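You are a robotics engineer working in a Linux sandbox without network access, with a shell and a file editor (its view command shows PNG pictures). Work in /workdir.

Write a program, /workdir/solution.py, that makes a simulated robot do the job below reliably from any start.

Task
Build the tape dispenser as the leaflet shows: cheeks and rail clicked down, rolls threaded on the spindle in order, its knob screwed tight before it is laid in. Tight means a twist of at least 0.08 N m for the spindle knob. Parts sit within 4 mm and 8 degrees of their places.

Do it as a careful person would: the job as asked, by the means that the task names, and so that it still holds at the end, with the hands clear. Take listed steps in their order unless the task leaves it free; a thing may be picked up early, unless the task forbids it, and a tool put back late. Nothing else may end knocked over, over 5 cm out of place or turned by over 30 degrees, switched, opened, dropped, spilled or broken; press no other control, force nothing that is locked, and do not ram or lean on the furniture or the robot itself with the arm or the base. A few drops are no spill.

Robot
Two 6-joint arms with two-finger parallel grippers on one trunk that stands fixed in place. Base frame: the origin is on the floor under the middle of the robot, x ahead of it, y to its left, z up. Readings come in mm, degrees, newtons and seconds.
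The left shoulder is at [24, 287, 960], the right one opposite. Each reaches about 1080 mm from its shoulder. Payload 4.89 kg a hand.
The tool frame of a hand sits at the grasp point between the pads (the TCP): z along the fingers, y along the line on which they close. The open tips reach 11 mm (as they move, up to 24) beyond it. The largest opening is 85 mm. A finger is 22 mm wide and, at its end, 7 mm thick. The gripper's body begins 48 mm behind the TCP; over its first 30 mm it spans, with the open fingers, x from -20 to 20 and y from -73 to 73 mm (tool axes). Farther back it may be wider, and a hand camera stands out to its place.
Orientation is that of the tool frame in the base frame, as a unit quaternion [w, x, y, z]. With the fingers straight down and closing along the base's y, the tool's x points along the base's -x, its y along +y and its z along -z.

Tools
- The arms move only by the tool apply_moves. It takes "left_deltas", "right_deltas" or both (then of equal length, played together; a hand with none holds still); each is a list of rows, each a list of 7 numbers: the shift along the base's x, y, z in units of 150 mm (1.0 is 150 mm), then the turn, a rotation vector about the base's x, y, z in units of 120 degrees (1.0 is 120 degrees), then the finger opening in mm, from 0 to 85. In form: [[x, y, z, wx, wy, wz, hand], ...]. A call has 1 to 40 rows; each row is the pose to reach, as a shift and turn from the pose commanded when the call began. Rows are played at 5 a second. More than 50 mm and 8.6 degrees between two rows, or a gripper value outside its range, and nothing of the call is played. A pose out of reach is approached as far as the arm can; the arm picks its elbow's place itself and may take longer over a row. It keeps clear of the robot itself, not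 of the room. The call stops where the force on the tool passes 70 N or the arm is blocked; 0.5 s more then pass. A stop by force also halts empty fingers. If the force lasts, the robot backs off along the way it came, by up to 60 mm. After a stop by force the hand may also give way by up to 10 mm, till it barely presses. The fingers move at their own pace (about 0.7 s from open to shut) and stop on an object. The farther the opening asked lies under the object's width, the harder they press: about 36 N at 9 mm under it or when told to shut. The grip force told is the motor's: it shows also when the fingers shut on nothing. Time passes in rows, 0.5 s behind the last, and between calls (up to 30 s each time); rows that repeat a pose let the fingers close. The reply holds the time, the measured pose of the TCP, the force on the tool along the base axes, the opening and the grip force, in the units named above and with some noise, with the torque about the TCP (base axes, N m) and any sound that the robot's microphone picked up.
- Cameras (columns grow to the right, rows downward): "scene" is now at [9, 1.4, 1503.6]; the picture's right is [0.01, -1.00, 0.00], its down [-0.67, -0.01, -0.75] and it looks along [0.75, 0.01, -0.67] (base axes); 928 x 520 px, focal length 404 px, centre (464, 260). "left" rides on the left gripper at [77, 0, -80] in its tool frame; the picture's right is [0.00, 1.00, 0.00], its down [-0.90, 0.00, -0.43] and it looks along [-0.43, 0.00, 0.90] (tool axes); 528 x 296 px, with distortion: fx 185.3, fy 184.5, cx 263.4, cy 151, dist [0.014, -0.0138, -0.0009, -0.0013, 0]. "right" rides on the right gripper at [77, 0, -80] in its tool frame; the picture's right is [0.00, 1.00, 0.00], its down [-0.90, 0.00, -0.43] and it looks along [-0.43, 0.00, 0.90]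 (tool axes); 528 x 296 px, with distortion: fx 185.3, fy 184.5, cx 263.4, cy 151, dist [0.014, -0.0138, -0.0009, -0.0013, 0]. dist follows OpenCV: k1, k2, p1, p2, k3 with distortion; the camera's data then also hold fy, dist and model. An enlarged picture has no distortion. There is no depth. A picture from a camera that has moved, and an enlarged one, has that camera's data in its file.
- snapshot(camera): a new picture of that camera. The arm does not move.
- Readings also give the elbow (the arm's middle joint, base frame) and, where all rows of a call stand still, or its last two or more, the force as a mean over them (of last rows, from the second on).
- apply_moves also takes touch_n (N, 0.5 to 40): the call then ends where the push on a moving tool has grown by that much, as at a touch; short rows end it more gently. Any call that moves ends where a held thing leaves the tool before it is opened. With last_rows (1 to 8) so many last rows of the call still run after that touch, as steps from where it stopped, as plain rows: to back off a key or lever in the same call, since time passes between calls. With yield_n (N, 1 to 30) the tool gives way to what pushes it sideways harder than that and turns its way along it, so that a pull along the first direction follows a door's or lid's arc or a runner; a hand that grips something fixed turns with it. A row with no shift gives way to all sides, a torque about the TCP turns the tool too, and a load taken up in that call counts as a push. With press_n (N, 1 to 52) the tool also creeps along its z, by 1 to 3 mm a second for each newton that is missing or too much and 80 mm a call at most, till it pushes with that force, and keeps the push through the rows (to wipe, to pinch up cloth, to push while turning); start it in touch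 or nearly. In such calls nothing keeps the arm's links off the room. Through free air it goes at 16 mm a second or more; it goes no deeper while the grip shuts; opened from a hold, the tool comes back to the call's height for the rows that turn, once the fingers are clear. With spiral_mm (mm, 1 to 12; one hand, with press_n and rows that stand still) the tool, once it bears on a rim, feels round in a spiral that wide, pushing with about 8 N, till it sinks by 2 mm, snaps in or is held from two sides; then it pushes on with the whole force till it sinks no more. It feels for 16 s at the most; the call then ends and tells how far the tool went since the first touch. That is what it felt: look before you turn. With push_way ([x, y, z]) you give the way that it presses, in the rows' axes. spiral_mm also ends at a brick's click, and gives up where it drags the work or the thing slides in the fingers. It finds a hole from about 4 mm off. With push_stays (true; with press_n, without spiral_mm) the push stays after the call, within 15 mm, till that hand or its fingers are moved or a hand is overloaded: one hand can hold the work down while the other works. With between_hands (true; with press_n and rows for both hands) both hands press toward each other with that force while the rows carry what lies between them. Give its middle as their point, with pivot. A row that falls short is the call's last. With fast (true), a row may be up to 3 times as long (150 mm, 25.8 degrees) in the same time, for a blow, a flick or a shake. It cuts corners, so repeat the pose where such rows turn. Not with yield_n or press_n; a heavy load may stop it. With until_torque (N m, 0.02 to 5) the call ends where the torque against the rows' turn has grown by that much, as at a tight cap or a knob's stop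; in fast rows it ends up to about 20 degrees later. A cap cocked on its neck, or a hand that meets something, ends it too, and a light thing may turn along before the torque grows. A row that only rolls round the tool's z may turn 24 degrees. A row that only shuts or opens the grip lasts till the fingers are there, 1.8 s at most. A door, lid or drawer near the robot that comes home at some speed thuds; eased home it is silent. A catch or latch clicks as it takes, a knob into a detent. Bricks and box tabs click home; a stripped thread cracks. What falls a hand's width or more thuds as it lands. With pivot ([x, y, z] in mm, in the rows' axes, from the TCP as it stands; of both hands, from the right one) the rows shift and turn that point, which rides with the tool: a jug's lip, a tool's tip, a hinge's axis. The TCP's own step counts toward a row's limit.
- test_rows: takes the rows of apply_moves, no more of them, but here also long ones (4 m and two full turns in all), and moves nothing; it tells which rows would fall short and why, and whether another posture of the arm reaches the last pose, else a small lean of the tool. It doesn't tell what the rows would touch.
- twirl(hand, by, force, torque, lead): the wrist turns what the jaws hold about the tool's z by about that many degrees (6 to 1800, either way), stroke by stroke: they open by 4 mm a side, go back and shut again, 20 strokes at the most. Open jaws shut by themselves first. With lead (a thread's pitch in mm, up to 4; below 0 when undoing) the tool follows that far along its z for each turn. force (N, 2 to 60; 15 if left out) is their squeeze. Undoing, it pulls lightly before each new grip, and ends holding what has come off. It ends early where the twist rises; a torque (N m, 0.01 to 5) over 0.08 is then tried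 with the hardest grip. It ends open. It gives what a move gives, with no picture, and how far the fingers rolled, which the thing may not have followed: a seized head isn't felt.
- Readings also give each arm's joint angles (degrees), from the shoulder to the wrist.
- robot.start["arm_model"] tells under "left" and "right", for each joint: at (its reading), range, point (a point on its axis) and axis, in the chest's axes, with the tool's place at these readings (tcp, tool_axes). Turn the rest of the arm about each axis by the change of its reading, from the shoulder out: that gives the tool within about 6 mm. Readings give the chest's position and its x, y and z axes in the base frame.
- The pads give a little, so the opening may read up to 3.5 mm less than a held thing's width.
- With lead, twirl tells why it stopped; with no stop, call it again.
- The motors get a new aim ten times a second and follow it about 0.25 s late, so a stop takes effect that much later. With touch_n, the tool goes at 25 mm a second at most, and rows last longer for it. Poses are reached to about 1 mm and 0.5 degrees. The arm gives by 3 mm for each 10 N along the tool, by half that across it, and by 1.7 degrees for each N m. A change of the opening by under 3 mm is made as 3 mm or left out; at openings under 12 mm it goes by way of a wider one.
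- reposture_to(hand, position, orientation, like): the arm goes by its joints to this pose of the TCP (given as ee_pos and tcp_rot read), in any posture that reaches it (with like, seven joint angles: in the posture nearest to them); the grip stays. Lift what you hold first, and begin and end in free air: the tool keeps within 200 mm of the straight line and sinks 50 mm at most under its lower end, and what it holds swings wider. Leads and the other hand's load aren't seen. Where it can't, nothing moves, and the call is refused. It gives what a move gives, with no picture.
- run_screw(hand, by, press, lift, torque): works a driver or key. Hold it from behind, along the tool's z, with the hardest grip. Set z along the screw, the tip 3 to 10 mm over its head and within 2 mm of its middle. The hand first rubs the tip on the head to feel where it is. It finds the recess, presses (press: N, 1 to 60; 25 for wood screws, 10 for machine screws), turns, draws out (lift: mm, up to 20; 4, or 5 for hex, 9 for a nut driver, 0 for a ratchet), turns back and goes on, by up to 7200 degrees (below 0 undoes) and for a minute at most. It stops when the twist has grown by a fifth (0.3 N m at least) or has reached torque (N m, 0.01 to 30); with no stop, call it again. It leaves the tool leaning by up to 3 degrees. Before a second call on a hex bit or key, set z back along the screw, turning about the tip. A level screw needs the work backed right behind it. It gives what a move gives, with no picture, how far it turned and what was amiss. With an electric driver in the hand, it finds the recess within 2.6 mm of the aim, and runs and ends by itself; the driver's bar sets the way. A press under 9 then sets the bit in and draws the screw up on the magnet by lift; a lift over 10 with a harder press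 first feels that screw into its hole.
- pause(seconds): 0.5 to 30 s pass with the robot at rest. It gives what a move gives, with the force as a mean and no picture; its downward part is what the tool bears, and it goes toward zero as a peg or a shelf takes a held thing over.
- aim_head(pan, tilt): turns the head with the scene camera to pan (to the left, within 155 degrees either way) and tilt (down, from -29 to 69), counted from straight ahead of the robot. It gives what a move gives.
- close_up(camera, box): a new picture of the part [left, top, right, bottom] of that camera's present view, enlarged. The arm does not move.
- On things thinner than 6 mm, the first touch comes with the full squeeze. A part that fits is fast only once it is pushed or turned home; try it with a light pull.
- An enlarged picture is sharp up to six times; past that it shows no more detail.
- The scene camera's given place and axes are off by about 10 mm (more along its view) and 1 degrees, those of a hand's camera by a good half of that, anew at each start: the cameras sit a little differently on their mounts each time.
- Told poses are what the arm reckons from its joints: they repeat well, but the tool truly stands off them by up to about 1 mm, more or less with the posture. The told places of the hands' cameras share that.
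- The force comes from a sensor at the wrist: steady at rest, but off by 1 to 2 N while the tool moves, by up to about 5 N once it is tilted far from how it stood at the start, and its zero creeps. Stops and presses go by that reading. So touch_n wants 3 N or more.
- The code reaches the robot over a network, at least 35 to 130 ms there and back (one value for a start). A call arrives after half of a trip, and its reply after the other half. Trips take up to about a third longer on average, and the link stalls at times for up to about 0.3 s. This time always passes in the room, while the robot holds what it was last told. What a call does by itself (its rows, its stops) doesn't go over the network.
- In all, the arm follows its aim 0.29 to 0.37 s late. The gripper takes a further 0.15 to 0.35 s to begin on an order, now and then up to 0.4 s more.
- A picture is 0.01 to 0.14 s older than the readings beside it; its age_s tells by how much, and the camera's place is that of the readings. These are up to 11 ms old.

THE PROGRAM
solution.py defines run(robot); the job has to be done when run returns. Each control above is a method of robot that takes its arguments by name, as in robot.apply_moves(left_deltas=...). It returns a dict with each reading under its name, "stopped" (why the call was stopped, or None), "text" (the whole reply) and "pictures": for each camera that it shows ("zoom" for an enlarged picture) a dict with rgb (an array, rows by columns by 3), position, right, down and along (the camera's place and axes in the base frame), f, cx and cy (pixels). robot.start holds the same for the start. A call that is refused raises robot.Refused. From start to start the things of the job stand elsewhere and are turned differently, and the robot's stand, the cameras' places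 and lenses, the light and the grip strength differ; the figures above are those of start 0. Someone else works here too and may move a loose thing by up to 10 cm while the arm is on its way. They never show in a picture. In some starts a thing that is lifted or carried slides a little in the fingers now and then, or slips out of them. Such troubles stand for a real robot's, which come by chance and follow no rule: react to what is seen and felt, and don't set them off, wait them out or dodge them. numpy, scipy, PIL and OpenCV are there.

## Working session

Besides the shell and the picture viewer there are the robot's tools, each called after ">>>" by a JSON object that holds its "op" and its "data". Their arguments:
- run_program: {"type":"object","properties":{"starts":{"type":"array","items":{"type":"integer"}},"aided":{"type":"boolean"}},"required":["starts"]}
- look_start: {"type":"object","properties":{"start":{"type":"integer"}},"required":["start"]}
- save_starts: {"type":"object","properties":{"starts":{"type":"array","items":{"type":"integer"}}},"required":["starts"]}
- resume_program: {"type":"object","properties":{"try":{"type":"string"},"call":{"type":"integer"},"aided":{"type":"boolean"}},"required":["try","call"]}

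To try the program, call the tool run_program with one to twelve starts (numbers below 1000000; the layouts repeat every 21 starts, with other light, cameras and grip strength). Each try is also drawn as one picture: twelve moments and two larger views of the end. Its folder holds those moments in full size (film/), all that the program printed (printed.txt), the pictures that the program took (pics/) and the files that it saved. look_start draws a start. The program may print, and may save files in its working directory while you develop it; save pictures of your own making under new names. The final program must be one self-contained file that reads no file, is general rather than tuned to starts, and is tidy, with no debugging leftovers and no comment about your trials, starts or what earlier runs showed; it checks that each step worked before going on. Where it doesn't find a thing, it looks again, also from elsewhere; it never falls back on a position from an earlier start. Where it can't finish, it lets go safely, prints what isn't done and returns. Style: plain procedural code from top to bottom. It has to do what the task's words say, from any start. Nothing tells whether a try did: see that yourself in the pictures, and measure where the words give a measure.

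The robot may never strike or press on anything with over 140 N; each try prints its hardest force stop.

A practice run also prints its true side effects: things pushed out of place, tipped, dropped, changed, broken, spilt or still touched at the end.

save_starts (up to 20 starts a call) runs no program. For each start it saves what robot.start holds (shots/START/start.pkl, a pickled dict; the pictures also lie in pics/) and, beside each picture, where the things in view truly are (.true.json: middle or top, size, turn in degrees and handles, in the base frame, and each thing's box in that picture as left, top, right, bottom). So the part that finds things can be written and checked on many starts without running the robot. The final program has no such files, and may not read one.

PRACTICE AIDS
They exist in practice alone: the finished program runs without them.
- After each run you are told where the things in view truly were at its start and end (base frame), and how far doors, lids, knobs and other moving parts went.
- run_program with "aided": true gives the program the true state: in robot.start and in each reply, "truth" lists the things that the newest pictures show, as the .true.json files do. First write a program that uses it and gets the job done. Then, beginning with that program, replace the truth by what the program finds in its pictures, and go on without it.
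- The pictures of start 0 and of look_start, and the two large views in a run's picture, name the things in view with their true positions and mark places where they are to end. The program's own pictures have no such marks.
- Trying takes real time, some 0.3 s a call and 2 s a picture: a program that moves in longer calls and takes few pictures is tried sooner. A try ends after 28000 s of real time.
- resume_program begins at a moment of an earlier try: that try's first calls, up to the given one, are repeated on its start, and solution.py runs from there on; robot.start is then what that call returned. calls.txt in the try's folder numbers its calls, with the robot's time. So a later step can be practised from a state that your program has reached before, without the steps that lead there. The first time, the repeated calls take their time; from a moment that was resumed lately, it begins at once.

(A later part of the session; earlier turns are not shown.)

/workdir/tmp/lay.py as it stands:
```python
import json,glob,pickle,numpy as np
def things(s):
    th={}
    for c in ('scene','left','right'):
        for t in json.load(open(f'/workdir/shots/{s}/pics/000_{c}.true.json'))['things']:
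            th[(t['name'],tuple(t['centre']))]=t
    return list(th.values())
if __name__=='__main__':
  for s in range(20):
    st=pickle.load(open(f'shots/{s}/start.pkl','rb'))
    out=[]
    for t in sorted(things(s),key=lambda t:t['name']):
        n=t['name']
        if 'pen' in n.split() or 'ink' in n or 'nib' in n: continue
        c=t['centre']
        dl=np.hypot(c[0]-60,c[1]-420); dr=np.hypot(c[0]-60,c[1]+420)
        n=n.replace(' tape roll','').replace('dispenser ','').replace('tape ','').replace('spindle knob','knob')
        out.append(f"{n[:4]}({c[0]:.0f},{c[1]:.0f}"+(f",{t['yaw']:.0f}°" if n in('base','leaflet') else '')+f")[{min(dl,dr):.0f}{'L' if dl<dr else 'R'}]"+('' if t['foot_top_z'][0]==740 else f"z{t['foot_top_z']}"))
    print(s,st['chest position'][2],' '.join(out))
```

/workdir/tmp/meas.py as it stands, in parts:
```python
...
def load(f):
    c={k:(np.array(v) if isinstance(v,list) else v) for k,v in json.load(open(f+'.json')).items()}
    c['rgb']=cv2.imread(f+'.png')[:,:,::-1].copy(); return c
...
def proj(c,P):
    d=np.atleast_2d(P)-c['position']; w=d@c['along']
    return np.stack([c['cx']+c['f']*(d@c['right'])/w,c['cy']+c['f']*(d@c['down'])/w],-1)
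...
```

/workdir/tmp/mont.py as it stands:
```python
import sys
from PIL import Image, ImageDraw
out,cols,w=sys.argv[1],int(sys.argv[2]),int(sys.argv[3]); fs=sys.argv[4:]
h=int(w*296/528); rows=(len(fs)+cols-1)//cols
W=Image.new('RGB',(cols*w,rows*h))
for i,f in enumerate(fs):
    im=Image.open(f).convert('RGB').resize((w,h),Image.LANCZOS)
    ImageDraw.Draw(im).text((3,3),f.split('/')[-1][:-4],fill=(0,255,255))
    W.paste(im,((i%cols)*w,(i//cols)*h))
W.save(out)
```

View /workdir/tmp/m.png

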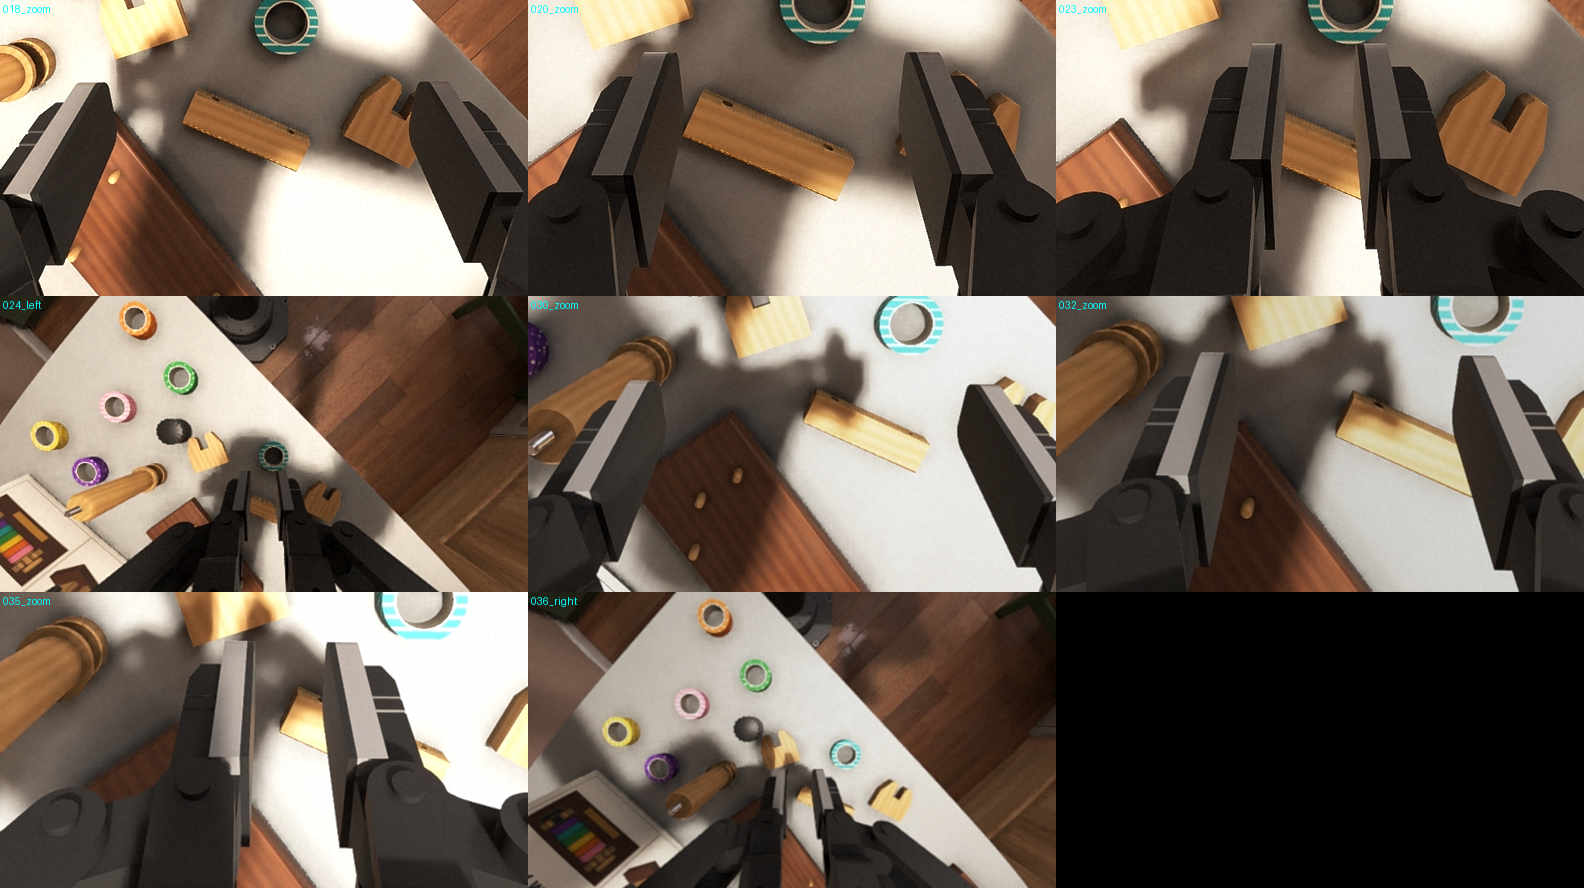

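>>> {"op": "run_program", "data": {"starts": [0,1,2,3,4,5,6,7,8,9], "aided": true}}

```text
start 0: the program ran to its end; ended at 48 s after 30 calls; force stops 0; side effects: none; picture: runs/009_start0/film.png
truly, at the start (base frame, mm): dispenser base middle [968.0, 4.0, 755.0], turned -85.0 degrees; tape spindle middle [859.0, 18.0, 809.0], turned -135.0 degrees; pink tape roll middle [912.0, -177.0, 747.0], turned 11.0 degrees; orange tape roll middle [845.0, -69.0, 747.0], turned -108.0 degrees; yellow tape roll middle [940.0, -280.0, 747.0], turned 46.0 degrees; green tape roll middle [759.0, -73.0, 747.0], turned 88.0 degrees; teal tape roll middle [731.0, -243.0, 747.0], turned 18.0 degrees; purple tape roll middle [773.0, -157.0, 747.0], turned -5.0 degrees; dispenser cheek middle [823.0, 139.0, 747.0], turned 111.0 degrees; dispenser cheek middle [770.0, 38.0, 747.0], turned -143.0 degrees; tape rail middle [966.0, 326.0, 747.0], turned 169.0 degrees; spindle knob middle [730.0, 123.0, 756.0], turned -52.0 degrees; green ink cartridge middle [755.0, 350.0, 775.0], turned -180.0 degrees; red pen barrel middle [805.0, 350.0, 805.0], turned 180.0 degrees; red ink cartridge middle [755.0, 400.0, 775.0], turned -180.0 degrees; blue pen barrel middle [805.0, 400.0, 805.0], turned 180.0 degrees
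truly, at the end (base frame, mm): dispenser base middle [968.0, 4.0, 755.0], turned -85.0 degrees; tape spindle middle [859.0, 18.0, 809.0], turned -135.0 degrees; pink tape roll middle [912.0, -177.0, 747.0], turned 11.0 degrees; orange tape roll middle [845.0, -69.0, 747.0], turned -108.0 degrees; yellow tape roll middle [940.0, -280.0, 747.0], turned 46.0 degrees; green tape roll middle [759.0, -73.0, 747.0], turned 88.0 degrees; teal tape roll middle [731.0, -243.0, 747.0], turned 18.0 degrees; purple tape roll middle [773.0, -157.0, 747.0], turned -5.0 degrees; dispenser cheek middle [823.0, 139.0, 747.0], turned 111.0 degrees; dispenser cheek middle [770.0, 38.0, 747.0], turned -143.0 degrees; tape rail middle [966.0, 326.0, 747.0], turned 169.0 degrees; spindle knob middle [730.0, 123.0, 756.0], turned -52.0 degrees

start 1: the program ran to its end; ended at 47 s after 30 calls; force stops 0; side effects: none; picture: runs/009_start1/film.png
truly, at the start (base frame, mm): dispenser base middle [803.0, -88.0, 755.0], turned -177.0 degrees; tape spindle middle [669.0, 133.0, 809.0], turned 91.0 degrees; pink tape roll middle [1075.0, -371.0, 747.0], turned 62.0 degrees; orange tape roll middle [722.0, 12.0, 747.0], turned 148.0 degrees; yellow tape roll middle [913.0, -206.0, 747.0], turned 4.0 degrees; green tape roll middle [748.0, -208.0, 747.0], turned -80.0 degrees; teal tape roll middle [838.0, -247.0, 747.0], turned -91.0 degrees; purple tape roll middle [745.0, -295.0, 747.0], turned -4.0 degrees; dispenser cheek middle [815.0, 131.0, 747.0], turned 132.0 degrees; dispenser cheek middle [922.0, 21.0, 747.0], turned -141.0 degrees; tape rail middle [735.0, 133.0, 747.0], turned 100.0 degrees; spindle knob middle [797.0, 51.0, 756.0], turned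 112.0 degrees; green ink cartridge middle [705.0, 250.0, 775.0], turned -180.0 degrees; red pen barrel middle [755.0, 250.0, 805.0], turned 180.0 degrees; red ink cartridge middle [705.0, 300.0, 775.0], turned -180.0 degrees; blue pen barrel middle [755.0, 300.0, 805.0], turned 180.0 degrees
truly, at the end (base frame, mm): dispenser base middle [803.0, -88.0, 755.0], turned -177.0 degrees; tape spindle middle [669.0, 133.0, 809.0], turned 91.0 degrees; pink tape roll middle [1075.0, -371.0, 747.0], turned 62.0 degrees; orange tape roll middle [722.0, 12.0, 747.0], turned 148.0 degrees; yellow tape roll middle [913.0, -206.0, 747.0], turned 4.0 degrees; green tape roll middle [748.0, -208.0, 747.0], turned -80.0 degrees; teal tape roll middle [838.0, -247.0, 747.0], turned -91.0 degrees; purple tape roll middle [745.0, -295.0, 747.0], turned -4.0 degrees; dispenser cheek middle [815.0, 131.0, 747.0], turned 132.0 degrees; dispenser cheek middle [922.0, 21.0, 747.0], turned -141.0 degrees; tape rail middle [735.0, 133.0, 747.0], turned 100.0 degrees; spindle knob middle [797.0, 51.0, 756.0], turned 112.0 degrees; blue ink cartridge middle [705.0, 350.0, 775.0], turned -180.0 degrees

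start 2: the program ran to its end; ended at 49 s after 30 calls; force stops 0; side effects: none; picture: runs/009_start2/film.png
truly, at the start (base frame, mm): dispenser base middle [845.0, -63.0, 755.0], turned 82.0 degrees; tape spindle middle [746.0, -85.0, 809.0], turned 82.0 degrees; pink tape roll middle [1002.0, -243.0, 747.0], turned 35.0 degrees; orange tape roll middle [735.0, 34.0, 747.0], turned -97.0 degrees; yellow tape roll middle [854.0, -236.0, 747.0], turned 73.0 degrees; green tape roll middle [686.0, 137.0, 747.0], turned 39.0 degrees; teal tape roll middle [750.0, -229.0, 747.0], turned 14.0 degrees; purple tape roll middle [672.0, -213.0, 747.0], turned -109.0 degrees; dispenser cheek middle [1044.0, 264.0, 747.0], turned 72.0 degrees; dispenser cheek middle [733.0, 256.0, 747.0], turned -1.0 degrees; tape rail middle [868.0, 183.0, 747.0], turned 109.0 degrees; spindle knob middle [744.0, -157.0, 756.0], turned 40.0 degrees; green ink cartridge middle [705.0, 350.0, 775.0], turned 180.0 degrees; red pen barrel middle [755.0, 350.0, 805.0], turned 180.0 degrees; red ink cartridge middle [705.0, 400.0, 775.0], turned 180.0 degrees; blue pen barrel middle [755.0, 400.0, 805.0], turned 180.0 degrees
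truly, at the end (base frame, mm): dispenser base middle [845.0, -63.0, 755.0], turned 82.0 degrees; tape spindle middle [746.0, -85.0, 809.0], turned 82.0 degrees; pink tape roll middle [1002.0, -243.0, 747.0], turned 35.0 degrees; orange tape roll middle [735.0, 34.0, 747.0], turned -97.0 degrees; yellow tape roll middle [854.0, -236.0, 747.0], turned 73.0 degrees; green tape roll middle [686.0, 137.0, 747.0], turned 39.0 degrees; teal tape roll middle [750.0, -229.0, 747.0], turned 14.0 degrees; purple tape roll middle [672.0, -213.0, 747.0], turned -109.0 degrees; dispenser cheek middle [1044.0, 264.0, 747.0], turned 72.0 degrees; dispenser cheek middle [733.0, 256.0, 747.0], turned -1.0 degrees; tape rail middle [868.0, 183.0, 747.0], turned 109.0 degrees; spindle knob middle [744.0, -157.0, 756.0], turned 40.0 degrees; green ink cartridge middle [705.0, 350.0, 775.0], turned 180.0 degrees

start 3: the program ran to its end; ended at 47 s after 30 calls; force stops 0; side effects: none; picture: runs/009_start3/film.png
truly, at the start (base frame, mm): dispenser base middle [702.0, -65.0, 755.0], turned -143.0 degrees; tape spindle middle [645.0, 143.0, 809.0], turned 173.0 degrees; pink tape roll middle [624.0, 29.0, 747.0], turned -99.0 degrees; orange tape roll middle [514.0, -217.0, 747.0], turned 117.0 degrees; yellow tape roll middle [615.0, -306.0, 747.0], turned 77.0 degrees; green tape roll middle [513.0, -77.0, 747.0], turned -141.0 degrees; teal tape roll middle [357.0, -87.0, 747.0], turned -27.0 degrees; purple tape roll middle [589.0, -186.0, 747.0], turned 131.0 degrees; dispenser cheek middle [716.0, 256.0, 747.0], turned -111.0 degrees; dispenser cheek middle [787.0, 190.0, 747.0], turned 43.0 degrees; tape rail middle [801.0, 68.0, 747.0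], turned -69.0 degrees; spindle knob middle [886.0, 89.0, 756.0], turned 57.0 degrees; leaflet middle [856.0, -159.0, 873.0], turned -134.0 degrees; red pen barrel middle [852.0, 279.0, 805.0], turned 135.0 degrees; green ink cartridge middle [817.0, 315.0, 775.0], turned 135.0 degrees
truly, at the end (base frame, mm): dispenser base middle [702.0, -65.0, 755.0], turned -143.0 degrees; tape spindle middle [645.0, 143.0, 809.0], turned 173.0 degrees; pink tape roll middle [624.0, 29.0, 747.0], turned -99.0 degrees; orange tape roll middle [514.0, -217.0, 747.0], turned 117.0 degrees; yellow tape roll middle [615.0, -306.0, 747.0], turned 77.0 degrees; green tape roll middle [513.0, -77.0, 747.0], turned -141.0 degrees; teal tape roll middle [357.0, -87.0, 747.0], turned -27.0 degrees; purple tape roll middle [589.0, -186.0, 747.0], turned 131.0 degrees; dispenser cheek middle [716.0, 256.0, 747.0], turned -111.0 degrees; dispenser cheek middle [787.0, 190.0, 747.0], turned 43.0 degrees; tape rail middle [801.0, 68.0, 747.0], turned -69.0 degrees; spindle knob middle [886.0, 89.0, 756.0], turned 57.0 degrees

start 4: the program ran to its end; ended at 48 s after 30 calls; force stops 0; side effects: none; picture: runs/009_start4/film.png
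truly, at the start (base frame, mm): dispenser base middle [863.0, 118.0, 755.0], turned -90.0 degrees; tape spindle middle [834.0, 276.0, 809.0], turned -180.0 degrees; pink tape roll middle [875.0, -154.0, 747.0], turned 85.0 degrees; orange tape roll middle [740.0, 47.0, 747.0], turned -75.0 degrees; yellow tape roll middle [907.0, -62.0, 747.0], turned -139.0 degrees; green tape roll middle [824.0, -20.0, 747.0], turned 171.0 degrees; teal tape roll middle [796.0, -118.0, 747.0], turned 54.0 degrees; purple tape roll middle [727.0, -31.0, 747.0], turned 42.0 degrees; dispenser cheek middle [920.0, 313.0, 747.0], turned -64.0 degrees; dispenser cheek middle [695.0, 133.0, 747.0], turned 157.0 degrees; tape rail middle [697.0, 210.0, 747.0], turned 164.0 degrees; spindle knob middle [837.0, 385.0, 756.0], turned 58.0 degrees; green ink cartridge middle [705.0, 450.0, 775.0], turned 180.0 degrees; red pen barrel middle [755.0, 450.0, 805.0], turned 180.0 degrees; red ink cartridge middle [705.0, 500.0, 775.0], turned 180.0 degrees; blue pen barrel middle [755.0, 500.0, 805.0], turned 180.0 degrees
truly, at the end (base frame, mm): dispenser base middle [863.0, 118.0, 755.0], turned -90.0 degrees; tape spindle middle [834.0, 276.0, 809.0], turned -180.0 degrees; pink tape roll middle [875.0, -154.0, 747.0], turned 85.0 degrees; orange tape roll middle [740.0, 47.0, 747.0], turned -75.0 degrees; yellow tape roll middle [907.0, -62.0, 747.0], turned -139.0 degrees; green tape roll middle [824.0, -20.0, 747.0], turned 171.0 degrees; teal tape roll middle [796.0, -118.0, 747.0], turned 54.0 degrees; purple tape roll middle [727.0, -31.0, 747.0], turned 42.0 degrees; dispenser cheek middle [920.0, 313.0, 747.0], turned -64.0 degrees; dispenser cheek middle [695.0, 133.0, 747.0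], turned 157.0 degrees; tape rail middle [697.0, 210.0, 747.0], turned 164.0 degrees; spindle knob middle [837.0, 385.0, 756.0], turned 58.0 degrees

start 5: the program ran to its end; ended at 48 s after 30 calls; force stops 0; side effects: none; picture: runs/009_start5/film.png
truly, at the start (base frame, mm): dispenser base middle [900.0, 59.0, 755.0], turned -88.0 degrees; tape spindle middle [722.0, 214.0, 809.0], turned 133.0 degrees; pink tape roll middle [696.0, -147.0, 747.0], turned -38.0 degrees; orange tape roll middle [844.0, -224.0, 747.0], turned 104.0 degrees; yellow tape roll middle [1018.0, -258.0, 747.0], turned 66.0 degrees; green tape roll middle [759.0, 114.0, 747.0], turned 138.0 degrees; teal tape roll middle [771.0, -250.0, 747.0], turned -106.0 degrees; purple tape roll middle [925.0, -123.0, 747.0], turned 169.0 degrees; dispenser cheek middle [786.0, -82.0, 747.0], turned -82.0 degrees; dispenser cheek middle [903.0, 290.0, 747.0], turned 69.0 degrees; tape rail middle [775.0, 37.0, 747.0], turned 1.0 degrees; spindle knob middle [700.0, -24.0, 756.0], turned 76.0 degrees; red pen barrel middle [755.0, 350.0, 805.0], turned 180.0 degrees; green ink cartridge middle [705.0, 350.0, 775.0], turned 180.0 degrees; blue pen barrel middle [755.0, 400.0, 805.0], turned 180.0 degrees; red ink cartridge middle [705.0, 400.0, 775.0], turned 180.0 degrees
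truly, at the end (base frame, mm): dispenser base middle [900.0, 59.0, 755.0], turned -88.0 degrees; tape spindle middle [722.0, 214.0, 809.0], turned 133.0 degrees; pink tape roll middle [696.0, -147.0, 747.0], turned -38.0 degrees; orange tape roll middle [844.0, -224.0, 747.0], turned 104.0 degrees; yellow tape roll middle [1018.0, -258.0, 747.0], turned 66.0 degrees; green tape roll middle [759.0, 114.0, 747.0], turned 138.0 degrees; teal tape roll middle [771.0, -250.0, 747.0], turned -106.0 degrees; purple tape roll middle [925.0, -123.0, 747.0], turned 169.0 degrees; dispenser cheek middle [786.0, -82.0, 747.0], turned -82.0 degrees; dispenser cheek middle [903.0, 290.0, 747.0], turned 69.0 degrees; tape rail middle [775.0, 37.0, 747.0], turned 1.0 degrees; spindle knob middle [700.0, -24.0, 756.0], turned 76.0 degrees; green ink cartridge middle [705.0, 350.0, 775.0], turned 180.0 degrees

start 6: the program ran to its end; ended at 48 s after 30 calls; force stops 0; side effects: none; picture: runs/009_start6/film.png
truly, at the start (base frame, mm): dispenser base middle [671.0, -1.0, 755.0], turned -136.0 degrees; tape spindle middle [785.0, 122.0, 809.0], turned -61.0 degrees; pink tape roll middle [374.0, 37.0, 747.0], turned -136.0 degrees; orange tape roll middle [366.0, -44.0, 747.0], turned 37.0 degrees; yellow tape roll middle [505.0, -182.0, 747.0], turned 92.0 degrees; green tape roll middle [509.0, -47.0, 747.0], turned 150.0 degrees; teal tape roll middle [470.0, 56.0, 747.0], turned -8.0 degrees; purple tape roll middle [564.0, -140.0, 747.0], turned 141.0 degrees; dispenser cheek middle [886.0, 197.0, 747.0], turned 44.0 degrees; dispenser cheek middle [523.0, 195.0, 747.0], turned 169.0 degrees; tape rail middle [575.0, 47.0, 747.0], turned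 48.0 degrees; spindle knob middle [623.0, 156.0, 756.0], turned -26.0 degrees; red pen barrel middle [781.0, 350.0, 805.0], turned 135.0 degrees; green ink cartridge middle [746.0, 385.0, 775.0], turned 135.0 degrees; blue pen barrel middle [817.0, 385.0, 805.0], turned 135.0 degrees; leaflet middle [773.0, -123.0, 873.0], turned -135.0 degrees
truly, at the end (base frame, mm): dispenser base middle [671.0, -1.0, 755.0], turned -136.0 degrees; tape spindle middle [785.0, 122.0, 809.0], turned -61.0 degrees; pink tape roll middle [374.0, 37.0, 747.0], turned -136.0 degrees; orange tape roll middle [366.0, -44.0, 747.0], turned 37.0 degrees; yellow tape roll middle [505.0, -182.0, 747.0], turned 92.0 degrees; green tape roll middle [509.0, -47.0, 747.0], turned 150.0 degrees; teal tape roll middle [470.0, 56.0, 747.0], turned -8.0 degrees; purple tape roll middle [564.0, -140.0, 747.0], turned 141.0 degrees; dispenser cheek middle [886.0, 197.0, 747.0], turned 44.0 degrees; dispenser cheek middle [523.0, 195.0, 747.0], turned 169.0 degrees; tape rail middle [575.0, 47.0, 747.0], turned 48.0 degrees; spindle knob middle [623.0, 156.0, 756.0], turned -26.0 degrees

start 7: the program ran to its end; ended at 50 s after 30 calls; force stops 0; side effects: none; picture: runs/009_start7/film.png
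truly, at the start (base frame, mm): dispenser base middle [905.0, -117.0, 755.0], turned -93.0 degrees; tape spindle middle [781.0, -301.0, 809.0], turned 154.0 degrees; pink tape roll middle [730.0, -186.0, 747.0], turned -121.0 degrees; orange tape roll middle [780.0, -91.0, 747.0], turned 145.0 degrees; yellow tape roll middle [903.0, -283.0, 747.0], turned -4.0 degrees; green tape roll middle [854.0, -352.0, 747.0], turned 108.0 degrees; teal tape roll middle [812.0, -181.0, 747.0], turned 96.0 degrees; purple tape roll middle [802.0, 41.0, 747.0], turned -31.0 degrees; dispenser cheek middle [713.0, 23.0, 747.0], turned -73.0 degrees; dispenser cheek middle [790.0, 138.0, 747.0], turned 139.0 degrees; tape rail middle [893.0, 103.0, 747.0], turned -29.0 degrees; spindle knob middle [979.0, 189.0, 756.0], turned 100.0 degrees; red pen barrel middle [755.0, 250.0, 805.0], turned 180.0 degrees; green ink cartridge middle [705.0, 250.0, 775.0], turned 180.0 degrees; blue pen barrel middle [755.0, 300.0, 805.0], turned 180.0 degrees; red ink cartridge middle [705.0, 300.0, 775.0], turned 180.0 degrees
truly, at the end (base frame, mm): dispenser base middle [905.0, -117.0, 755.0], turned -93.0 degrees; tape spindle middle [781.0, -301.0, 809.0], turned 154.0 degrees; pink tape roll middle [730.0, -186.0, 747.0], turned -121.0 degrees; orange tape roll middle [780.0, -91.0, 747.0], turned 145.0 degrees; yellow tape roll middle [903.0, -283.0, 747.0], turned -4.0 degrees; green tape roll middle [854.0, -352.0, 747.0], turned 108.0 degrees; teal tape roll middle [812.0, -181.0, 747.0], turned 96.0 degrees; purple tape roll middle [802.0, 41.0, 747.0], turned -31.0 degrees; dispenser cheek middle [713.0, 23.0, 747.0], turned -73.0 degrees; dispenser cheek middle [790.0, 138.0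, 747.0], turned 139.0 degrees; tape rail middle [893.0, 103.0, 747.0], turned -29.0 degrees; spindle knob middle [979.0, 189.0, 756.0], turned 100.0 degrees; blue ink cartridge middle [705.0, 350.0, 775.0], turned 180.0 degrees

start 8: the program ran to its end; ended at 48 s after 30 calls; force stops 0; side effects: none; picture: runs/009_start8/film.png
truly, at the start (base frame, mm): dispenser base middle [920.0, -77.0, 755.0], turned -87.0 degrees; tape spindle middle [681.0, -278.0, 809.0], turned 89.0 degrees; pink tape roll middle [812.0, -335.0, 747.0], turned 89.0 degrees; orange tape roll middle [701.0, -351.0, 747.0], turned 152.0 degrees; yellow tape roll middle [774.0, -133.0, 747.0], turned -83.0 degrees; green tape roll middle [769.0, -242.0, 747.0], turned -19.0 degrees; teal tape roll middle [785.0, -62.0, 747.0], turned 60.0 degrees; purple tape roll middle [910.0, -307.0, 747.0], turned -178.0 degrees; dispenser cheek middle [782.0, 30.0, 747.0], turned -173.0 degrees; dispenser cheek middle [893.0, 228.0, 747.0], turned 179.0 degrees; tape rail middle [915.0, 92.0, 747.0], turned -112.0 degrees; spindle knob middle [688.0, 4.0, 756.0], turned 41.0 degrees; red pen barrel middle [755.0, 250.0, 805.0], turned 180.0 degrees; green ink cartridge middle [705.0, 250.0, 775.0], turned -180.0 degrees; blue pen barrel middle [755.0, 300.0, 805.0], turned 180.0 degrees; red ink cartridge middle [705.0, 300.0, 775.0], turned -180.0 degrees
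truly, at the end (base frame, mm): dispenser base middle [920.0, -77.0, 755.0], turned -87.0 degrees; tape spindle middle [681.0, -278.0, 809.0], turned 89.0 degrees; pink tape roll middle [812.0, -335.0, 747.0], turned 89.0 degrees; orange tape roll middle [701.0, -351.0, 747.0], turned 152.0 degrees; yellow tape roll middle [774.0, -133.0, 747.0], turned -83.0 degrees; green tape roll middle [769.0, -242.0, 747.0], turned -19.0 degrees; teal tape roll middle [785.0, -62.0, 747.0], turned 60.0 degrees; purple tape roll middle [910.0, -307.0, 747.0], turned -178.0 degrees; dispenser cheek middle [782.0, 30.0, 747.0], turned -173.0 degrees; dispenser cheek middle [893.0, 228.0, 747.0], turned 179.0 degrees; tape rail middle [915.0, 92.0, 747.0], turned -112.0 degrees; spindle knob middle [688.0, 4.0, 756.0], turned 41.0 degrees; blue ink cartridge middle [705.0, 350.0, 775.0], turned -180.0 degrees; red ink cartridge middle [705.0, 300.0, 775.0], turned -180.0 degrees

start 9: the program ran to its end; ended at 48 s after 30 calls; force stops 0; side effects: none; picture: runs/009_start9/film.png
truly, at the start (base frame, mm): dispenser base middle [919.0, 29.0, 755.0], turned -95.0 degrees; tape spindle middle [807.0, 11.0, 809.0], turned -120.0 degrees; pink tape roll middle [686.0, -164.0, 747.0], turned 62.0 degrees; orange tape roll middle [783.0, -79.0, 747.0], turned -137.0 degrees; yellow tape roll middle [887.0, -165.0, 747.0], turned -28.0 degrees; green tape roll middle [812.0, -183.0, 747.0], turned -162.0 degrees; teal tape roll middle [674.0, 117.0, 747.0], turned 76.0 degrees; purple tape roll middle [679.0, -77.0, 747.0], turned -102.0 degrees; dispenser cheek middle [833.0, 321.0, 747.0], turned 44.0 degrees; dispenser cheek middle [765.0, 143.0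, 747.0], turned -93.0 degrees; tape rail middle [877.0, 203.0, 747.0], turned 116.0 degrees; spindle knob middle [676.0, 9.0, 756.0], turned -145.0 degrees; red pen barrel middle [755.0, 400.0, 805.0], turned 180.0 degrees; green ink cartridge middle [705.0, 400.0, 775.0], turned 180.0 degrees; blue pen barrel middle [755.0, 450.0, 805.0], turned 180.0 degrees; red ink cartridge middle [705.0, 450.0, 775.0], turned 180.0 degrees
truly, at the end (base frame, mm): dispenser base middle [919.0, 29.0, 755.0], turned -95.0 degrees; tape spindle middle [807.0, 11.0, 809.0], turned -120.0 degrees; pink tape roll middle [686.0, -164.0, 747.0], turned 62.0 degrees; orange tape roll middle [783.0, -79.0, 747.0], turned -137.0 degrees; yellow tape roll middle [887.0, -165.0, 747.0], turned -28.0 degrees; green tape roll middle [812.0, -183.0, 747.0], turned -162.0 degrees; teal tape roll middle [674.0, 117.0, 747.0], turned 76.0 degrees; purple tape roll middle [679.0, -77.0, 747.0], turned -102.0 degrees; dispenser cheek middle [833.0, 321.0, 747.0], turned 44.0 degrees; dispenser cheek middle [765.0, 143.0, 747.0], turned -93.0 degrees; tape rail middle [877.0, 203.0, 747.0], turned 116.0 degrees; spindle knob middle [676.0, 9.0, 756.0], turned -145.0 degrees
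```

>>> {"op": "run_program", "data": {"starts": [10,11,12,13,14,15,16,17,18], "aided": true}}

```text
start 10: the program ran to its end; ended at 48 s after 30 calls; force stops 0; side effects: none; picture: runs/010_start10/film.png
truly, at the start (base frame, mm): dispenser base middle [864.0, 41.0, 755.0], turned 166.0 degrees; tape spindle middle [700.0, -244.0, 809.0], turned -19.0 degrees; pink tape roll middle [776.0, -248.0, 747.0], turned 81.0 degrees; orange tape roll middle [777.0, -76.0, 747.0], turned 163.0 degrees; yellow tape roll middle [936.0, -232.0, 747.0], turned -74.0 degrees; green tape roll middle [853.0, -215.0, 747.0], turned -14.0 degrees; teal tape roll middle [931.0, -82.0, 747.0], turned 89.0 degrees; purple tape roll middle [694.0, -39.0, 747.0], turned -144.0 degrees; dispenser cheek middle [679.0, 59.0, 747.0], turned -146.0 degrees; dispenser cheek middle [953.0, 274.0, 747.0], turned -124.0 degrees; tape rail middle [732.0, 186.0, 747.0], turned 66.0 degrees; spindle knob middle [709.0, -141.0, 756.0], turned 15.0 degrees; red pen barrel middle [755.0, 350.0, 805.0], turned 180.0 degrees; blue pen barrel middle [755.0, 400.0, 805.0], turned 180.0 degrees; green ink cartridge middle [705.0, 350.0, 775.0], turned 180.0 degrees; red ink cartridge middle [705.0, 400.0, 775.0], turned 180.0 degrees
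truly, at the end (base frame, mm): dispenser base middle [864.0, 41.0, 755.0], turned 166.0 degrees; tape spindle middle [700.0, -244.0, 809.0], turned -19.0 degrees; pink tape roll middle [776.0, -248.0, 747.0], turned 81.0 degrees; orange tape roll middle [777.0, -76.0, 747.0], turned 163.0 degrees; yellow tape roll middle [936.0, -232.0, 747.0], turned -74.0 degrees; green tape roll middle [853.0, -215.0, 747.0], turned -14.0 degrees; teal tape roll middle [931.0, -82.0, 747.0], turned 89.0 degrees; purple tape roll middle [694.0, -39.0, 747.0], turned -144.0 degrees; dispenser cheek middle [679.0, 59.0, 747.0], turned -146.0 degrees; dispenser cheek middle [953.0, 274.0, 747.0], turned -124.0 degrees; tape rail middle [732.0, 186.0, 747.0], turned 66.0 degrees; spindle knob middle [709.0, -141.0, 756.0], turned 15.0 degrees; green ink cartridge middle [705.0, 350.0, 775.0], turned 180.0 degrees

start 11: the program ran to its end; ended at 48 s after 30 calls; force stops 0; side effects: none; picture: runs/010_start11/film.png
truly, at the start (base frame, mm): dispenser base middle [899.0, -15.0, 755.0], turned -101.0 degrees; tape spindle middle [775.0, -110.0, 809.0], turned -101.0 degrees; pink tape roll middle [713.0, -14.0, 747.0], turned -58.0 degrees; orange tape roll middle [913.0, -183.0, 747.0], turned -11.0 degrees; yellow tape roll middle [936.0, -271.0, 747.0], turned -153.0 degrees; green tape roll middle [797.0, -215.0, 747.0], turned 155.0 degrees; teal tape roll middle [831.0, -291.0, 747.0], turned 123.0 degrees; purple tape roll middle [682.0, -249.0, 747.0], turned 83.0 degrees; dispenser cheek middle [837.0, 154.0, 747.0], turned -153.0 degrees; dispenser cheek middle [931.0, 232.0, 747.0], turned 69.0 degrees; tape rail middle [685.0, 84.0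, 747.0], turned -56.0 degrees; spindle knob middle [787.0, 77.0, 756.0], turned -1.0 degrees; red pen barrel middle [755.0, 300.0, 805.0], turned 180.0 degrees; green ink cartridge middle [705.0, 300.0, 775.0], turned 180.0 degrees; blue pen barrel middle [755.0, 350.0, 805.0], turned 180.0 degrees; red ink cartridge middle [705.0, 350.0, 775.0], turned 180.0 degrees
truly, at the end (base frame, mm): dispenser base middle [899.0, -15.0, 755.0], turned -101.0 degrees; tape spindle middle [775.0, -110.0, 809.0], turned -101.0 degrees; pink tape roll middle [713.0, -14.0, 747.0], turned -58.0 degrees; orange tape roll middle [913.0, -183.0, 747.0], turned -11.0 degrees; yellow tape roll middle [936.0, -271.0, 747.0], turned -153.0 degrees; green tape roll middle [797.0, -215.0, 747.0], turned 155.0 degrees; teal tape roll middle [831.0, -291.0, 747.0], turned 123.0 degrees; purple tape roll middle [682.0, -249.0, 747.0], turned 83.0 degrees; dispenser cheek middle [837.0, 154.0, 747.0], turned -153.0 degrees; dispenser cheek middle [931.0, 232.0, 747.0], turned 69.0 degrees; tape rail middle [685.0, 84.0, 747.0], turned -56.0 degrees; spindle knob middle [787.0, 77.0, 756.0], turned -1.0 degrees; red ink cartridge middle [705.0, 350.0, 775.0], turned 180.0 degrees; green ink cartridge middle [705.0, 300.0, 775.0], turned 180.0 degrees

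start 12: the program ran to its end; ended at 48 s after 30 calls; force stops 0; side effects: none; picture: runs/010_start12/film.png
truly, at the start (base frame, mm): dispenser base middle [900.0, 60.0, 755.0], turned -90.0 degrees; tape spindle middle [793.0, 36.0, 809.0], turned 77.0 degrees; pink tape roll middle [825.0, -189.0, 747.0], turned 172.0 degrees; orange tape roll middle [788.0, 114.0, 747.0], turned -163.0 degrees; yellow tape roll middle [1071.0, -214.0, 747.0], turned -162.0 degrees; green tape roll middle [696.0, -143.0, 747.0], turned -128.0 degrees; teal tape roll middle [676.0, 52.0, 747.0], turned -20.0 degrees; purple tape roll middle [902.0, -119.0, 747.0], turned -9.0 degrees; dispenser cheek middle [798.0, -54.0, 747.0], turned 150.0 degrees; dispenser cheek middle [689.0, 305.0, 747.0], turned -58.0 degrees; tape rail middle [882.0, 228.0, 747.0], turned 8.0 degrees; spindle knob middle [759.0, 189.0, 756.0], turned 170.0 degrees; blue pen barrel middle [755.0, 450.0, 805.0], turned 180.0 degrees; red pen barrel middle [755.0, 400.0, 805.0], turned 180.0 degrees; green pen barrel middle [755.0, 500.0, 805.0], turned 180.0 degrees; red ink cartridge middle [705.0, 450.0, 775.0], turned 180.0 degrees
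truly, at the end (base frame, mm): dispenser base middle [900.0, 60.0, 755.0], turned -90.0 degrees; tape spindle middle [793.0, 36.0, 809.0], turned 77.0 degrees; pink tape roll middle [825.0, -189.0, 747.0], turned 172.0 degrees; orange tape roll middle [788.0, 114.0, 747.0], turned -163.0 degrees; yellow tape roll middle [1071.0, -214.0, 747.0], turned -162.0 degrees; green tape roll middle [696.0, -143.0, 747.0], turned -128.0 degrees; teal tape roll middle [676.0, 52.0, 747.0], turned -20.0 degrees; purple tape roll middle [902.0, -119.0, 747.0], turned -9.0 degrees; dispenser cheek middle [798.0, -54.0, 747.0], turned 150.0 degrees; dispenser cheek middle [689.0, 305.0, 747.0], turned -58.0 degrees; tape rail middle [882.0, 228.0, 747.0], turned 8.0 degrees; spindle knob middle [759.0, 189.0, 756.0], turned 170.0 degrees

start 13: the program ran to its end; ended at 48 s after 30 calls; force stops 0; side effects: none; picture: runs/010_start13/film.png
truly, at the start (base frame, mm): dispenser base middle [636.0, 66.0, 755.0], turned 46.0 degrees; tape spindle middle [450.0, 129.0, 809.0], turned 138.0 degrees; pink tape roll middle [517.0, -110.0, 747.0], turned -50.0 degrees; orange tape roll middle [366.0, -72.0, 747.0], turned 88.0 degrees; yellow tape roll middle [408.0, -140.0, 747.0], turned 48.0 degrees; green tape roll middle [320.0, -13.0, 747.0], turned -156.0 degrees; teal tape roll middle [536.0, -228.0, 747.0], turned 60.0 degrees; purple tape roll middle [788.0, 173.0, 747.0], turned -16.0 degrees; dispenser cheek middle [470.0, 37.0, 747.0], turned -145.0 degrees; dispenser cheek middle [571.0, 223.0, 747.0], turned 127.0 degrees; tape rail middle [670.0, 236.0, 747.0], turned 45.0 degrees; spindle knob middle [441.0, -42.0, 756.0], turned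 -135.0 degrees; red pen barrel middle [781.0, 350.0, 805.0], turned 135.0 degrees; leaflet middle [768.0, -97.0, 873.0], turned -135.0 degrees; blue pen barrel middle [817.0, 385.0, 805.0], turned 135.0 degrees; green ink cartridge middle [746.0, 385.0, 775.0], turned 135.0 degrees
truly, at the end (base frame, mm): dispenser base middle [636.0, 66.0, 755.0], turned 46.0 degrees; tape spindle middle [450.0, 129.0, 809.0], turned 138.0 degrees; pink tape roll middle [517.0, -110.0, 747.0], turned -50.0 degrees; orange tape roll middle [366.0, -72.0, 747.0], turned 88.0 degrees; yellow tape roll middle [408.0, -140.0, 747.0], turned 48.0 degrees; green tape roll middle [320.0, -13.0, 747.0], turned -156.0 degrees; teal tape roll middle [536.0, -228.0, 747.0], turned 60.0 degrees; purple tape roll middle [788.0, 173.0, 747.0], turned -16.0 degrees; dispenser cheek middle [470.0, 37.0, 747.0], turned -145.0 degrees; dispenser cheek middle [571.0, 223.0, 747.0], turned 127.0 degrees; tape rail middle [670.0, 236.0, 747.0], turned 45.0 degrees; spindle knob middle [441.0, -42.0, 756.0], turned -135.0 degrees

start 14: the program ran to its end; ended at 50 s after 30 calls; force stops 0; side effects: none; picture: runs/010_start14/film.png
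truly, at the start (base frame, mm): dispenser base middle [900.0, 70.0, 755.0], turned -93.0 degrees; tape spindle middle [728.0, 102.0, 809.0], turned 65.0 degrees; pink tape roll middle [838.0, -81.0, 747.0], turned 173.0 degrees; orange tape roll middle [700.0, -190.0, 747.0], turned -173.0 degrees; yellow tape roll middle [918.0, -174.0, 747.0], turned -132.0 degrees; green tape roll middle [745.0, 200.0, 747.0], turned 112.0 degrees; teal tape roll middle [788.0, -164.0, 747.0], turned -166.0 degrees; purple tape roll middle [704.0, 21.0, 747.0], turned 13.0 degrees; dispenser cheek middle [722.0, -84.0, 747.0], turned 8.0 degrees; dispenser cheek middle [737.0, 288.0, 747.0], turned 61.0 degrees; tape rail middle [853.0, 309.0, 747.0], turned -28.0 degrees; spindle knob middle [788.0, 2.0, 756.0], turned -112.0 degrees; red pen barrel middle [755.0, 400.0, 805.0], turned 180.0 degrees; green ink cartridge middle [705.0, 400.0, 775.0], turned 180.0 degrees; blue pen barrel middle [755.0, 450.0, 805.0], turned 180.0 degrees; red ink cartridge middle [705.0, 450.0, 775.0], turned 180.0 degrees
truly, at the end (base frame, mm): dispenser base middle [900.0, 70.0, 755.0], turned -93.0 degrees; tape spindle middle [728.0, 102.0, 809.0], turned 65.0 degrees; pink tape roll middle [838.0, -81.0, 747.0], turned 173.0 degrees; orange tape roll middle [700.0, -190.0, 747.0], turned -173.0 degrees; yellow tape roll middle [918.0, -174.0, 747.0], turned -132.0 degrees; green tape roll middle [745.0, 200.0, 747.0], turned 112.0 degrees; teal tape roll middle [788.0, -164.0, 747.0], turned -166.0 degrees; purple tape roll middle [704.0, 21.0, 747.0], turned 13.0 degrees; dispenser cheek middle [722.0, -84.0, 747.0], turned 8.0 degrees; dispenser cheek middle [737.0, 288.0, 747.0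], turned 61.0 degrees; tape rail middle [853.0, 309.0, 747.0], turned -28.0 degrees; spindle knob middle [788.0, 2.0, 756.0], turned -112.0 degrees

start 15: the program ran to its end; ended at 49 s after 30 calls; force stops 0; side effects: none; picture: runs/010_start15/film.png
truly, at the start (base frame, mm): dispenser base middle [900.0, 60.0, 755.0], turned -90.0 degrees; tape spindle middle [812.0, 258.0, 809.0], turned -103.0 degrees; pink tape roll middle [839.0, -184.0, 747.0], turned 66.0 degrees; orange tape roll middle [683.0, -39.0, 747.0], turned 90.0 degrees; yellow tape roll middle [780.0, -106.0, 747.0], turned -140.0 degrees; green tape roll middle [753.0, -185.0, 747.0], turned -134.0 degrees; teal tape roll middle [796.0, -19.0, 747.0], turned -39.0 degrees; purple tape roll middle [909.0, -106.0, 747.0], turned -58.0 degrees; dispenser cheek middle [923.0, 243.0, 747.0], turned -146.0 degrees; dispenser cheek middle [839.0, 353.0, 747.0], turned 122.0 degrees; tape rail middle [934.0, 348.0, 747.0], turned -111.0 degrees; spindle knob middle [782.0, 88.0, 756.0], turned -48.0 degrees; red pen barrel middle [755.0, 400.0, 805.0], turned 180.0 degrees; blue pen barrel middle [755.0, 450.0, 805.0], turned 180.0 degrees; green ink cartridge middle [705.0, 400.0, 775.0], turned 180.0 degrees; red ink cartridge middle [705.0, 450.0, 775.0], turned 180.0 degrees
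truly, at the end (base frame, mm): dispenser base middle [900.0, 60.0, 755.0], turned -90.0 degrees; tape spindle middle [812.0, 258.0, 809.0], turned -103.0 degrees; pink tape roll middle [839.0, -184.0, 747.0], turned 66.0 degrees; orange tape roll middle [683.0, -39.0, 747.0], turned 90.0 degrees; yellow tape roll middle [780.0, -106.0, 747.0], turned -140.0 degrees; green tape roll middle [753.0, -185.0, 747.0], turned -134.0 degrees; teal tape roll middle [796.0, -19.0, 747.0], turned -39.0 degrees; purple tape roll middle [909.0, -106.0, 747.0], turned -58.0 degrees; dispenser cheek middle [923.0, 243.0, 747.0], turned -146.0 degrees; dispenser cheek middle [839.0, 353.0, 747.0], turned 122.0 degrees; tape rail middle [934.0, 348.0, 747.0], turned -111.0 degrees; spindle knob middle [782.0, 88.0, 756.0], turned -48.0 degrees

start 16: the program ran to its end; ended at 48 s after 30 calls; force stops 0; side effects: none; picture: runs/010_start16/film.png
truly, at the start (base frame, mm): dispenser base middle [901.0, 101.0, 755.0], turned -93.0 degrees; tape spindle middle [762.0, 146.0, 809.0], turned 107.0 degrees; pink tape roll middle [778.0, -74.0, 747.0], turned -11.0 degrees; orange tape roll middle [676.0, -41.0, 747.0], turned -59.0 degrees; yellow tape roll middle [931.0, -152.0, 747.0], turned 74.0 degrees; green tape roll middle [776.0, 59.0, 747.0], turned 44.0 degrees; teal tape roll middle [674.0, 50.0, 747.0], turned 167.0 degrees; purple tape roll middle [924.0, -68.0, 747.0], turned -158.0 degrees; dispenser cheek middle [919.0, 262.0, 747.0], turned 159.0 degrees; dispenser cheek middle [820.0, 248.0, 747.0], turned 168.0 degrees; tape rail middle [741.0, 344.0, 747.0], turned -72.0 degrees; spindle knob middle [847.0, -167.0, 756.0],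 turned 93.0 degrees; red pen barrel middle [755.0, 450.0, 805.0], turned 180.0 degrees; blue pen barrel middle [755.0, 500.0, 805.0], turned 180.0 degrees; green ink cartridge middle [705.0, 450.0, 775.0], turned 180.0 degrees; green pen barrel middle [755.0, 550.0, 805.0], turned 180.0 degrees
truly, at the end (base frame, mm): dispenser base middle [901.0, 101.0, 755.0], turned -93.0 degrees; tape spindle middle [762.0, 146.0, 809.0], turned 107.0 degrees; pink tape roll middle [778.0, -74.0, 747.0], turned -11.0 degrees; orange tape roll middle [676.0, -41.0, 747.0], turned -59.0 degrees; yellow tape roll middle [931.0, -152.0, 747.0], turned 74.0 degrees; green tape roll middle [776.0, 59.0, 747.0], turned 44.0 degrees; teal tape roll middle [674.0, 50.0, 747.0], turned 167.0 degrees; purple tape roll middle [924.0, -68.0, 747.0], turned -158.0 degrees; dispenser cheek middle [919.0, 262.0, 747.0], turned 159.0 degrees; dispenser cheek middle [820.0, 248.0, 747.0], turned 168.0 degrees; tape rail middle [741.0, 344.0, 747.0], turned -72.0 degrees; spindle knob middle [847.0, -167.0, 756.0], turned 93.0 degrees

start 17: the program ran to its end; ended at 48 s after 30 calls; force stops 0; side effects: none; picture: runs/010_start17/film.png
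truly, at the start (base frame, mm): dispenser base middle [950.0, -40.0, 755.0], turned -90.0 degrees; tape spindle middle [720.0, 10.0, 809.0], turned 49.0 degrees; pink tape roll middle [742.0, -67.0, 747.0], turned -150.0 degrees; orange tape roll middle [828.0, -170.0, 747.0], turned 134.0 degrees; yellow tape roll middle [955.0, -291.0, 747.0], turned -109.0 degrees; green tape roll middle [866.0, -67.0, 747.0], turned -85.0 degrees; teal tape roll middle [841.0, -285.0, 747.0], turned 69.0 degrees; purple tape roll middle [729.0, -253.0, 747.0], turned -87.0 degrees; dispenser cheek middle [904.0, 107.0, 747.0], turned 126.0 degrees; dispenser cheek middle [925.0, 216.0, 747.0], turned 73.0 degrees; tape rail middle [763.0, 130.0, 747.0], turned 74.0 degrees; spindle knob middle [802.0, 18.0, 756.0], turned 25.0 degrees; green ink cartridge middle [755.0, 300.0, 775.0], turned 180.0 degrees; red pen barrel middle [805.0, 300.0, 805.0], turned 180.0 degrees; red ink cartridge middle [755.0, 350.0, 775.0], turned 180.0 degrees; blue pen barrel middle [805.0, 350.0, 805.0], turned 180.0 degrees
truly, at the end (base frame, mm): dispenser base middle [950.0, -40.0, 755.0], turned -90.0 degrees; tape spindle middle [720.0, 10.0, 809.0], turned 49.0 degrees; pink tape roll middle [742.0, -67.0, 747.0], turned -150.0 degrees; orange tape roll middle [828.0, -170.0, 747.0], turned 134.0 degrees; yellow tape roll middle [955.0, -291.0, 747.0], turned -109.0 degrees; green tape roll middle [866.0, -67.0, 747.0], turned -85.0 degrees; teal tape roll middle [841.0, -285.0, 747.0], turned 69.0 degrees; purple tape roll middle [729.0, -253.0, 747.0], turned -87.0 degrees; dispenser cheek middle [904.0, 107.0, 747.0], turned 126.0 degrees; dispenser cheek middle [925.0, 216.0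, 747.0], turned 73.0 degrees; tape rail middle [763.0, 130.0, 747.0], turned 74.0 degrees; spindle knob middle [802.0, 18.0, 756.0], turned 25.0 degrees

start 18: the program ran to its end; ended at 48 s after 30 calls; force stops 0; side effects: none; picture: runs/010_start18/film.png
truly, at the start (base frame, mm): dispenser base middle [658.0, 77.0, 755.0], turned -134.0 degrees; tape spindle middle [608.0, 163.0, 809.0], turned -156.0 degrees; pink tape roll middle [411.0, 21.0, 747.0], turned 149.0 degrees; orange tape roll middle [574.0, -211.0, 747.0], turned 76.0 degrees; yellow tape roll middle [464.0, -72.0, 747.0], turned -123.0 degrees; green tape roll middle [541.0, -10.0, 747.0], turned -118.0 degrees; teal tape roll middle [500.0, 144.0, 747.0], turned -130.0 degrees; purple tape roll middle [478.0, 58.0, 747.0], turned -77.0 degrees; dispenser cheek middle [644.0, 310.0, 747.0], turned 153.0 degrees; dispenser cheek middle [530.0, 244.0, 747.0], turned -119.0 degrees; tape rail middle [830.0, 319.0, 747.0], turned -126.0 degrees; spindle knob middle [778.0, 181.0, 756.0], turned -92.0 degrees; red pen barrel middle [781.0, 421.0, 805.0], turned 135.0 degrees; green ink cartridge middle [746.0, 456.0, 775.0], turned 135.0 degrees; blue pen barrel middle [817.0, 456.0, 805.0], turned 135.0 degrees; leaflet middle [789.0, -29.0, 873.0], turned -136.0 degrees
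truly, at the end (base frame, mm): dispenser base middle [658.0, 77.0, 755.0], turned -134.0 degrees; tape spindle middle [608.0, 163.0, 809.0], turned -156.0 degrees; pink tape roll middle [411.0, 21.0, 747.0], turned 149.0 degrees; orange tape roll middle [574.0, -211.0, 747.0], turned 76.0 degrees; yellow tape roll middle [464.0, -72.0, 747.0], turned -123.0 degrees; green tape roll middle [541.0, -10.0, 747.0], turned -118.0 degrees; teal tape roll middle [500.0, 144.0, 747.0], turned -130.0 degrees; purple tape roll middle [478.0, 58.0, 747.0], turned -77.0 degrees; dispenser cheek middle [644.0, 310.0, 747.0], turned 153.0 degrees; dispenser cheek middle [530.0, 244.0, 747.0], turned -119.0 degrees; tape rail middle [830.0, 319.0, 747.0], turned -126.0 degrees; spindle knob middle [778.0, 181.0, 756.0], turned -92.0 degrees
```

```bash
cd /workdir; mkdir -p survey; for s in $(seq 0 19); do d=$(ls -d runs/0{08,09,10}_start$s 2>/dev/null | tail -1); rm -rf survey/$s; cp -r $d survey/$s; rm -rf survey/$s/film; done; ls survey; df -h /workdir | tail -1
python3 - <<'EOF'
import sys,glob; sys.path.insert(0,'tmp')
from meas import *
from lay import things
ims=[]
for s in (0,1,3,7,10,13,15,19):
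    r=[t for t in things(s) if t['name']=='red pen barrel'][0]
    a=np.radians(r['yaw']-180); ex=np.array([np.cos(a),np.sin(a),0]); ey=np.array([-np.sin(a),np.cos(a),0])
    c=load(glob.glob(f'survey/{s}/pics/00[1-9]_scene.png')[0][:-4])
    A,B=np.meshgrid(np.arange(800,-800,-2.),np.arange(600,-200,-2.))
    P=np.array([*r['centre'][:2],740])+A[...,None]*ey+B[...,None]*ex
    u=proj(c,P.reshape(-1,3)).reshape(*A.shape,2).astype(np.float32)
    im=cv2.remap(c['rgb'],u[...,0],u[...,1],cv2.INTER_CUBIC).copy()
    im[::50,::3]=(0,255,255); im[::3,::50]=(0,255,255)
    ims.append(im)
cv2.imwrite('tmp/m.png',np.vstack([np.hstack(ims[i:i+2]) for i in range(0,8,2)])[:,:,::-1])
EOF
```

```text
0
1
10
11
12
13
14
15
16
17
18
19
2
3
4
5
6
7
8
9
/dev/vda        252G  2.2G   79G   3% /
```

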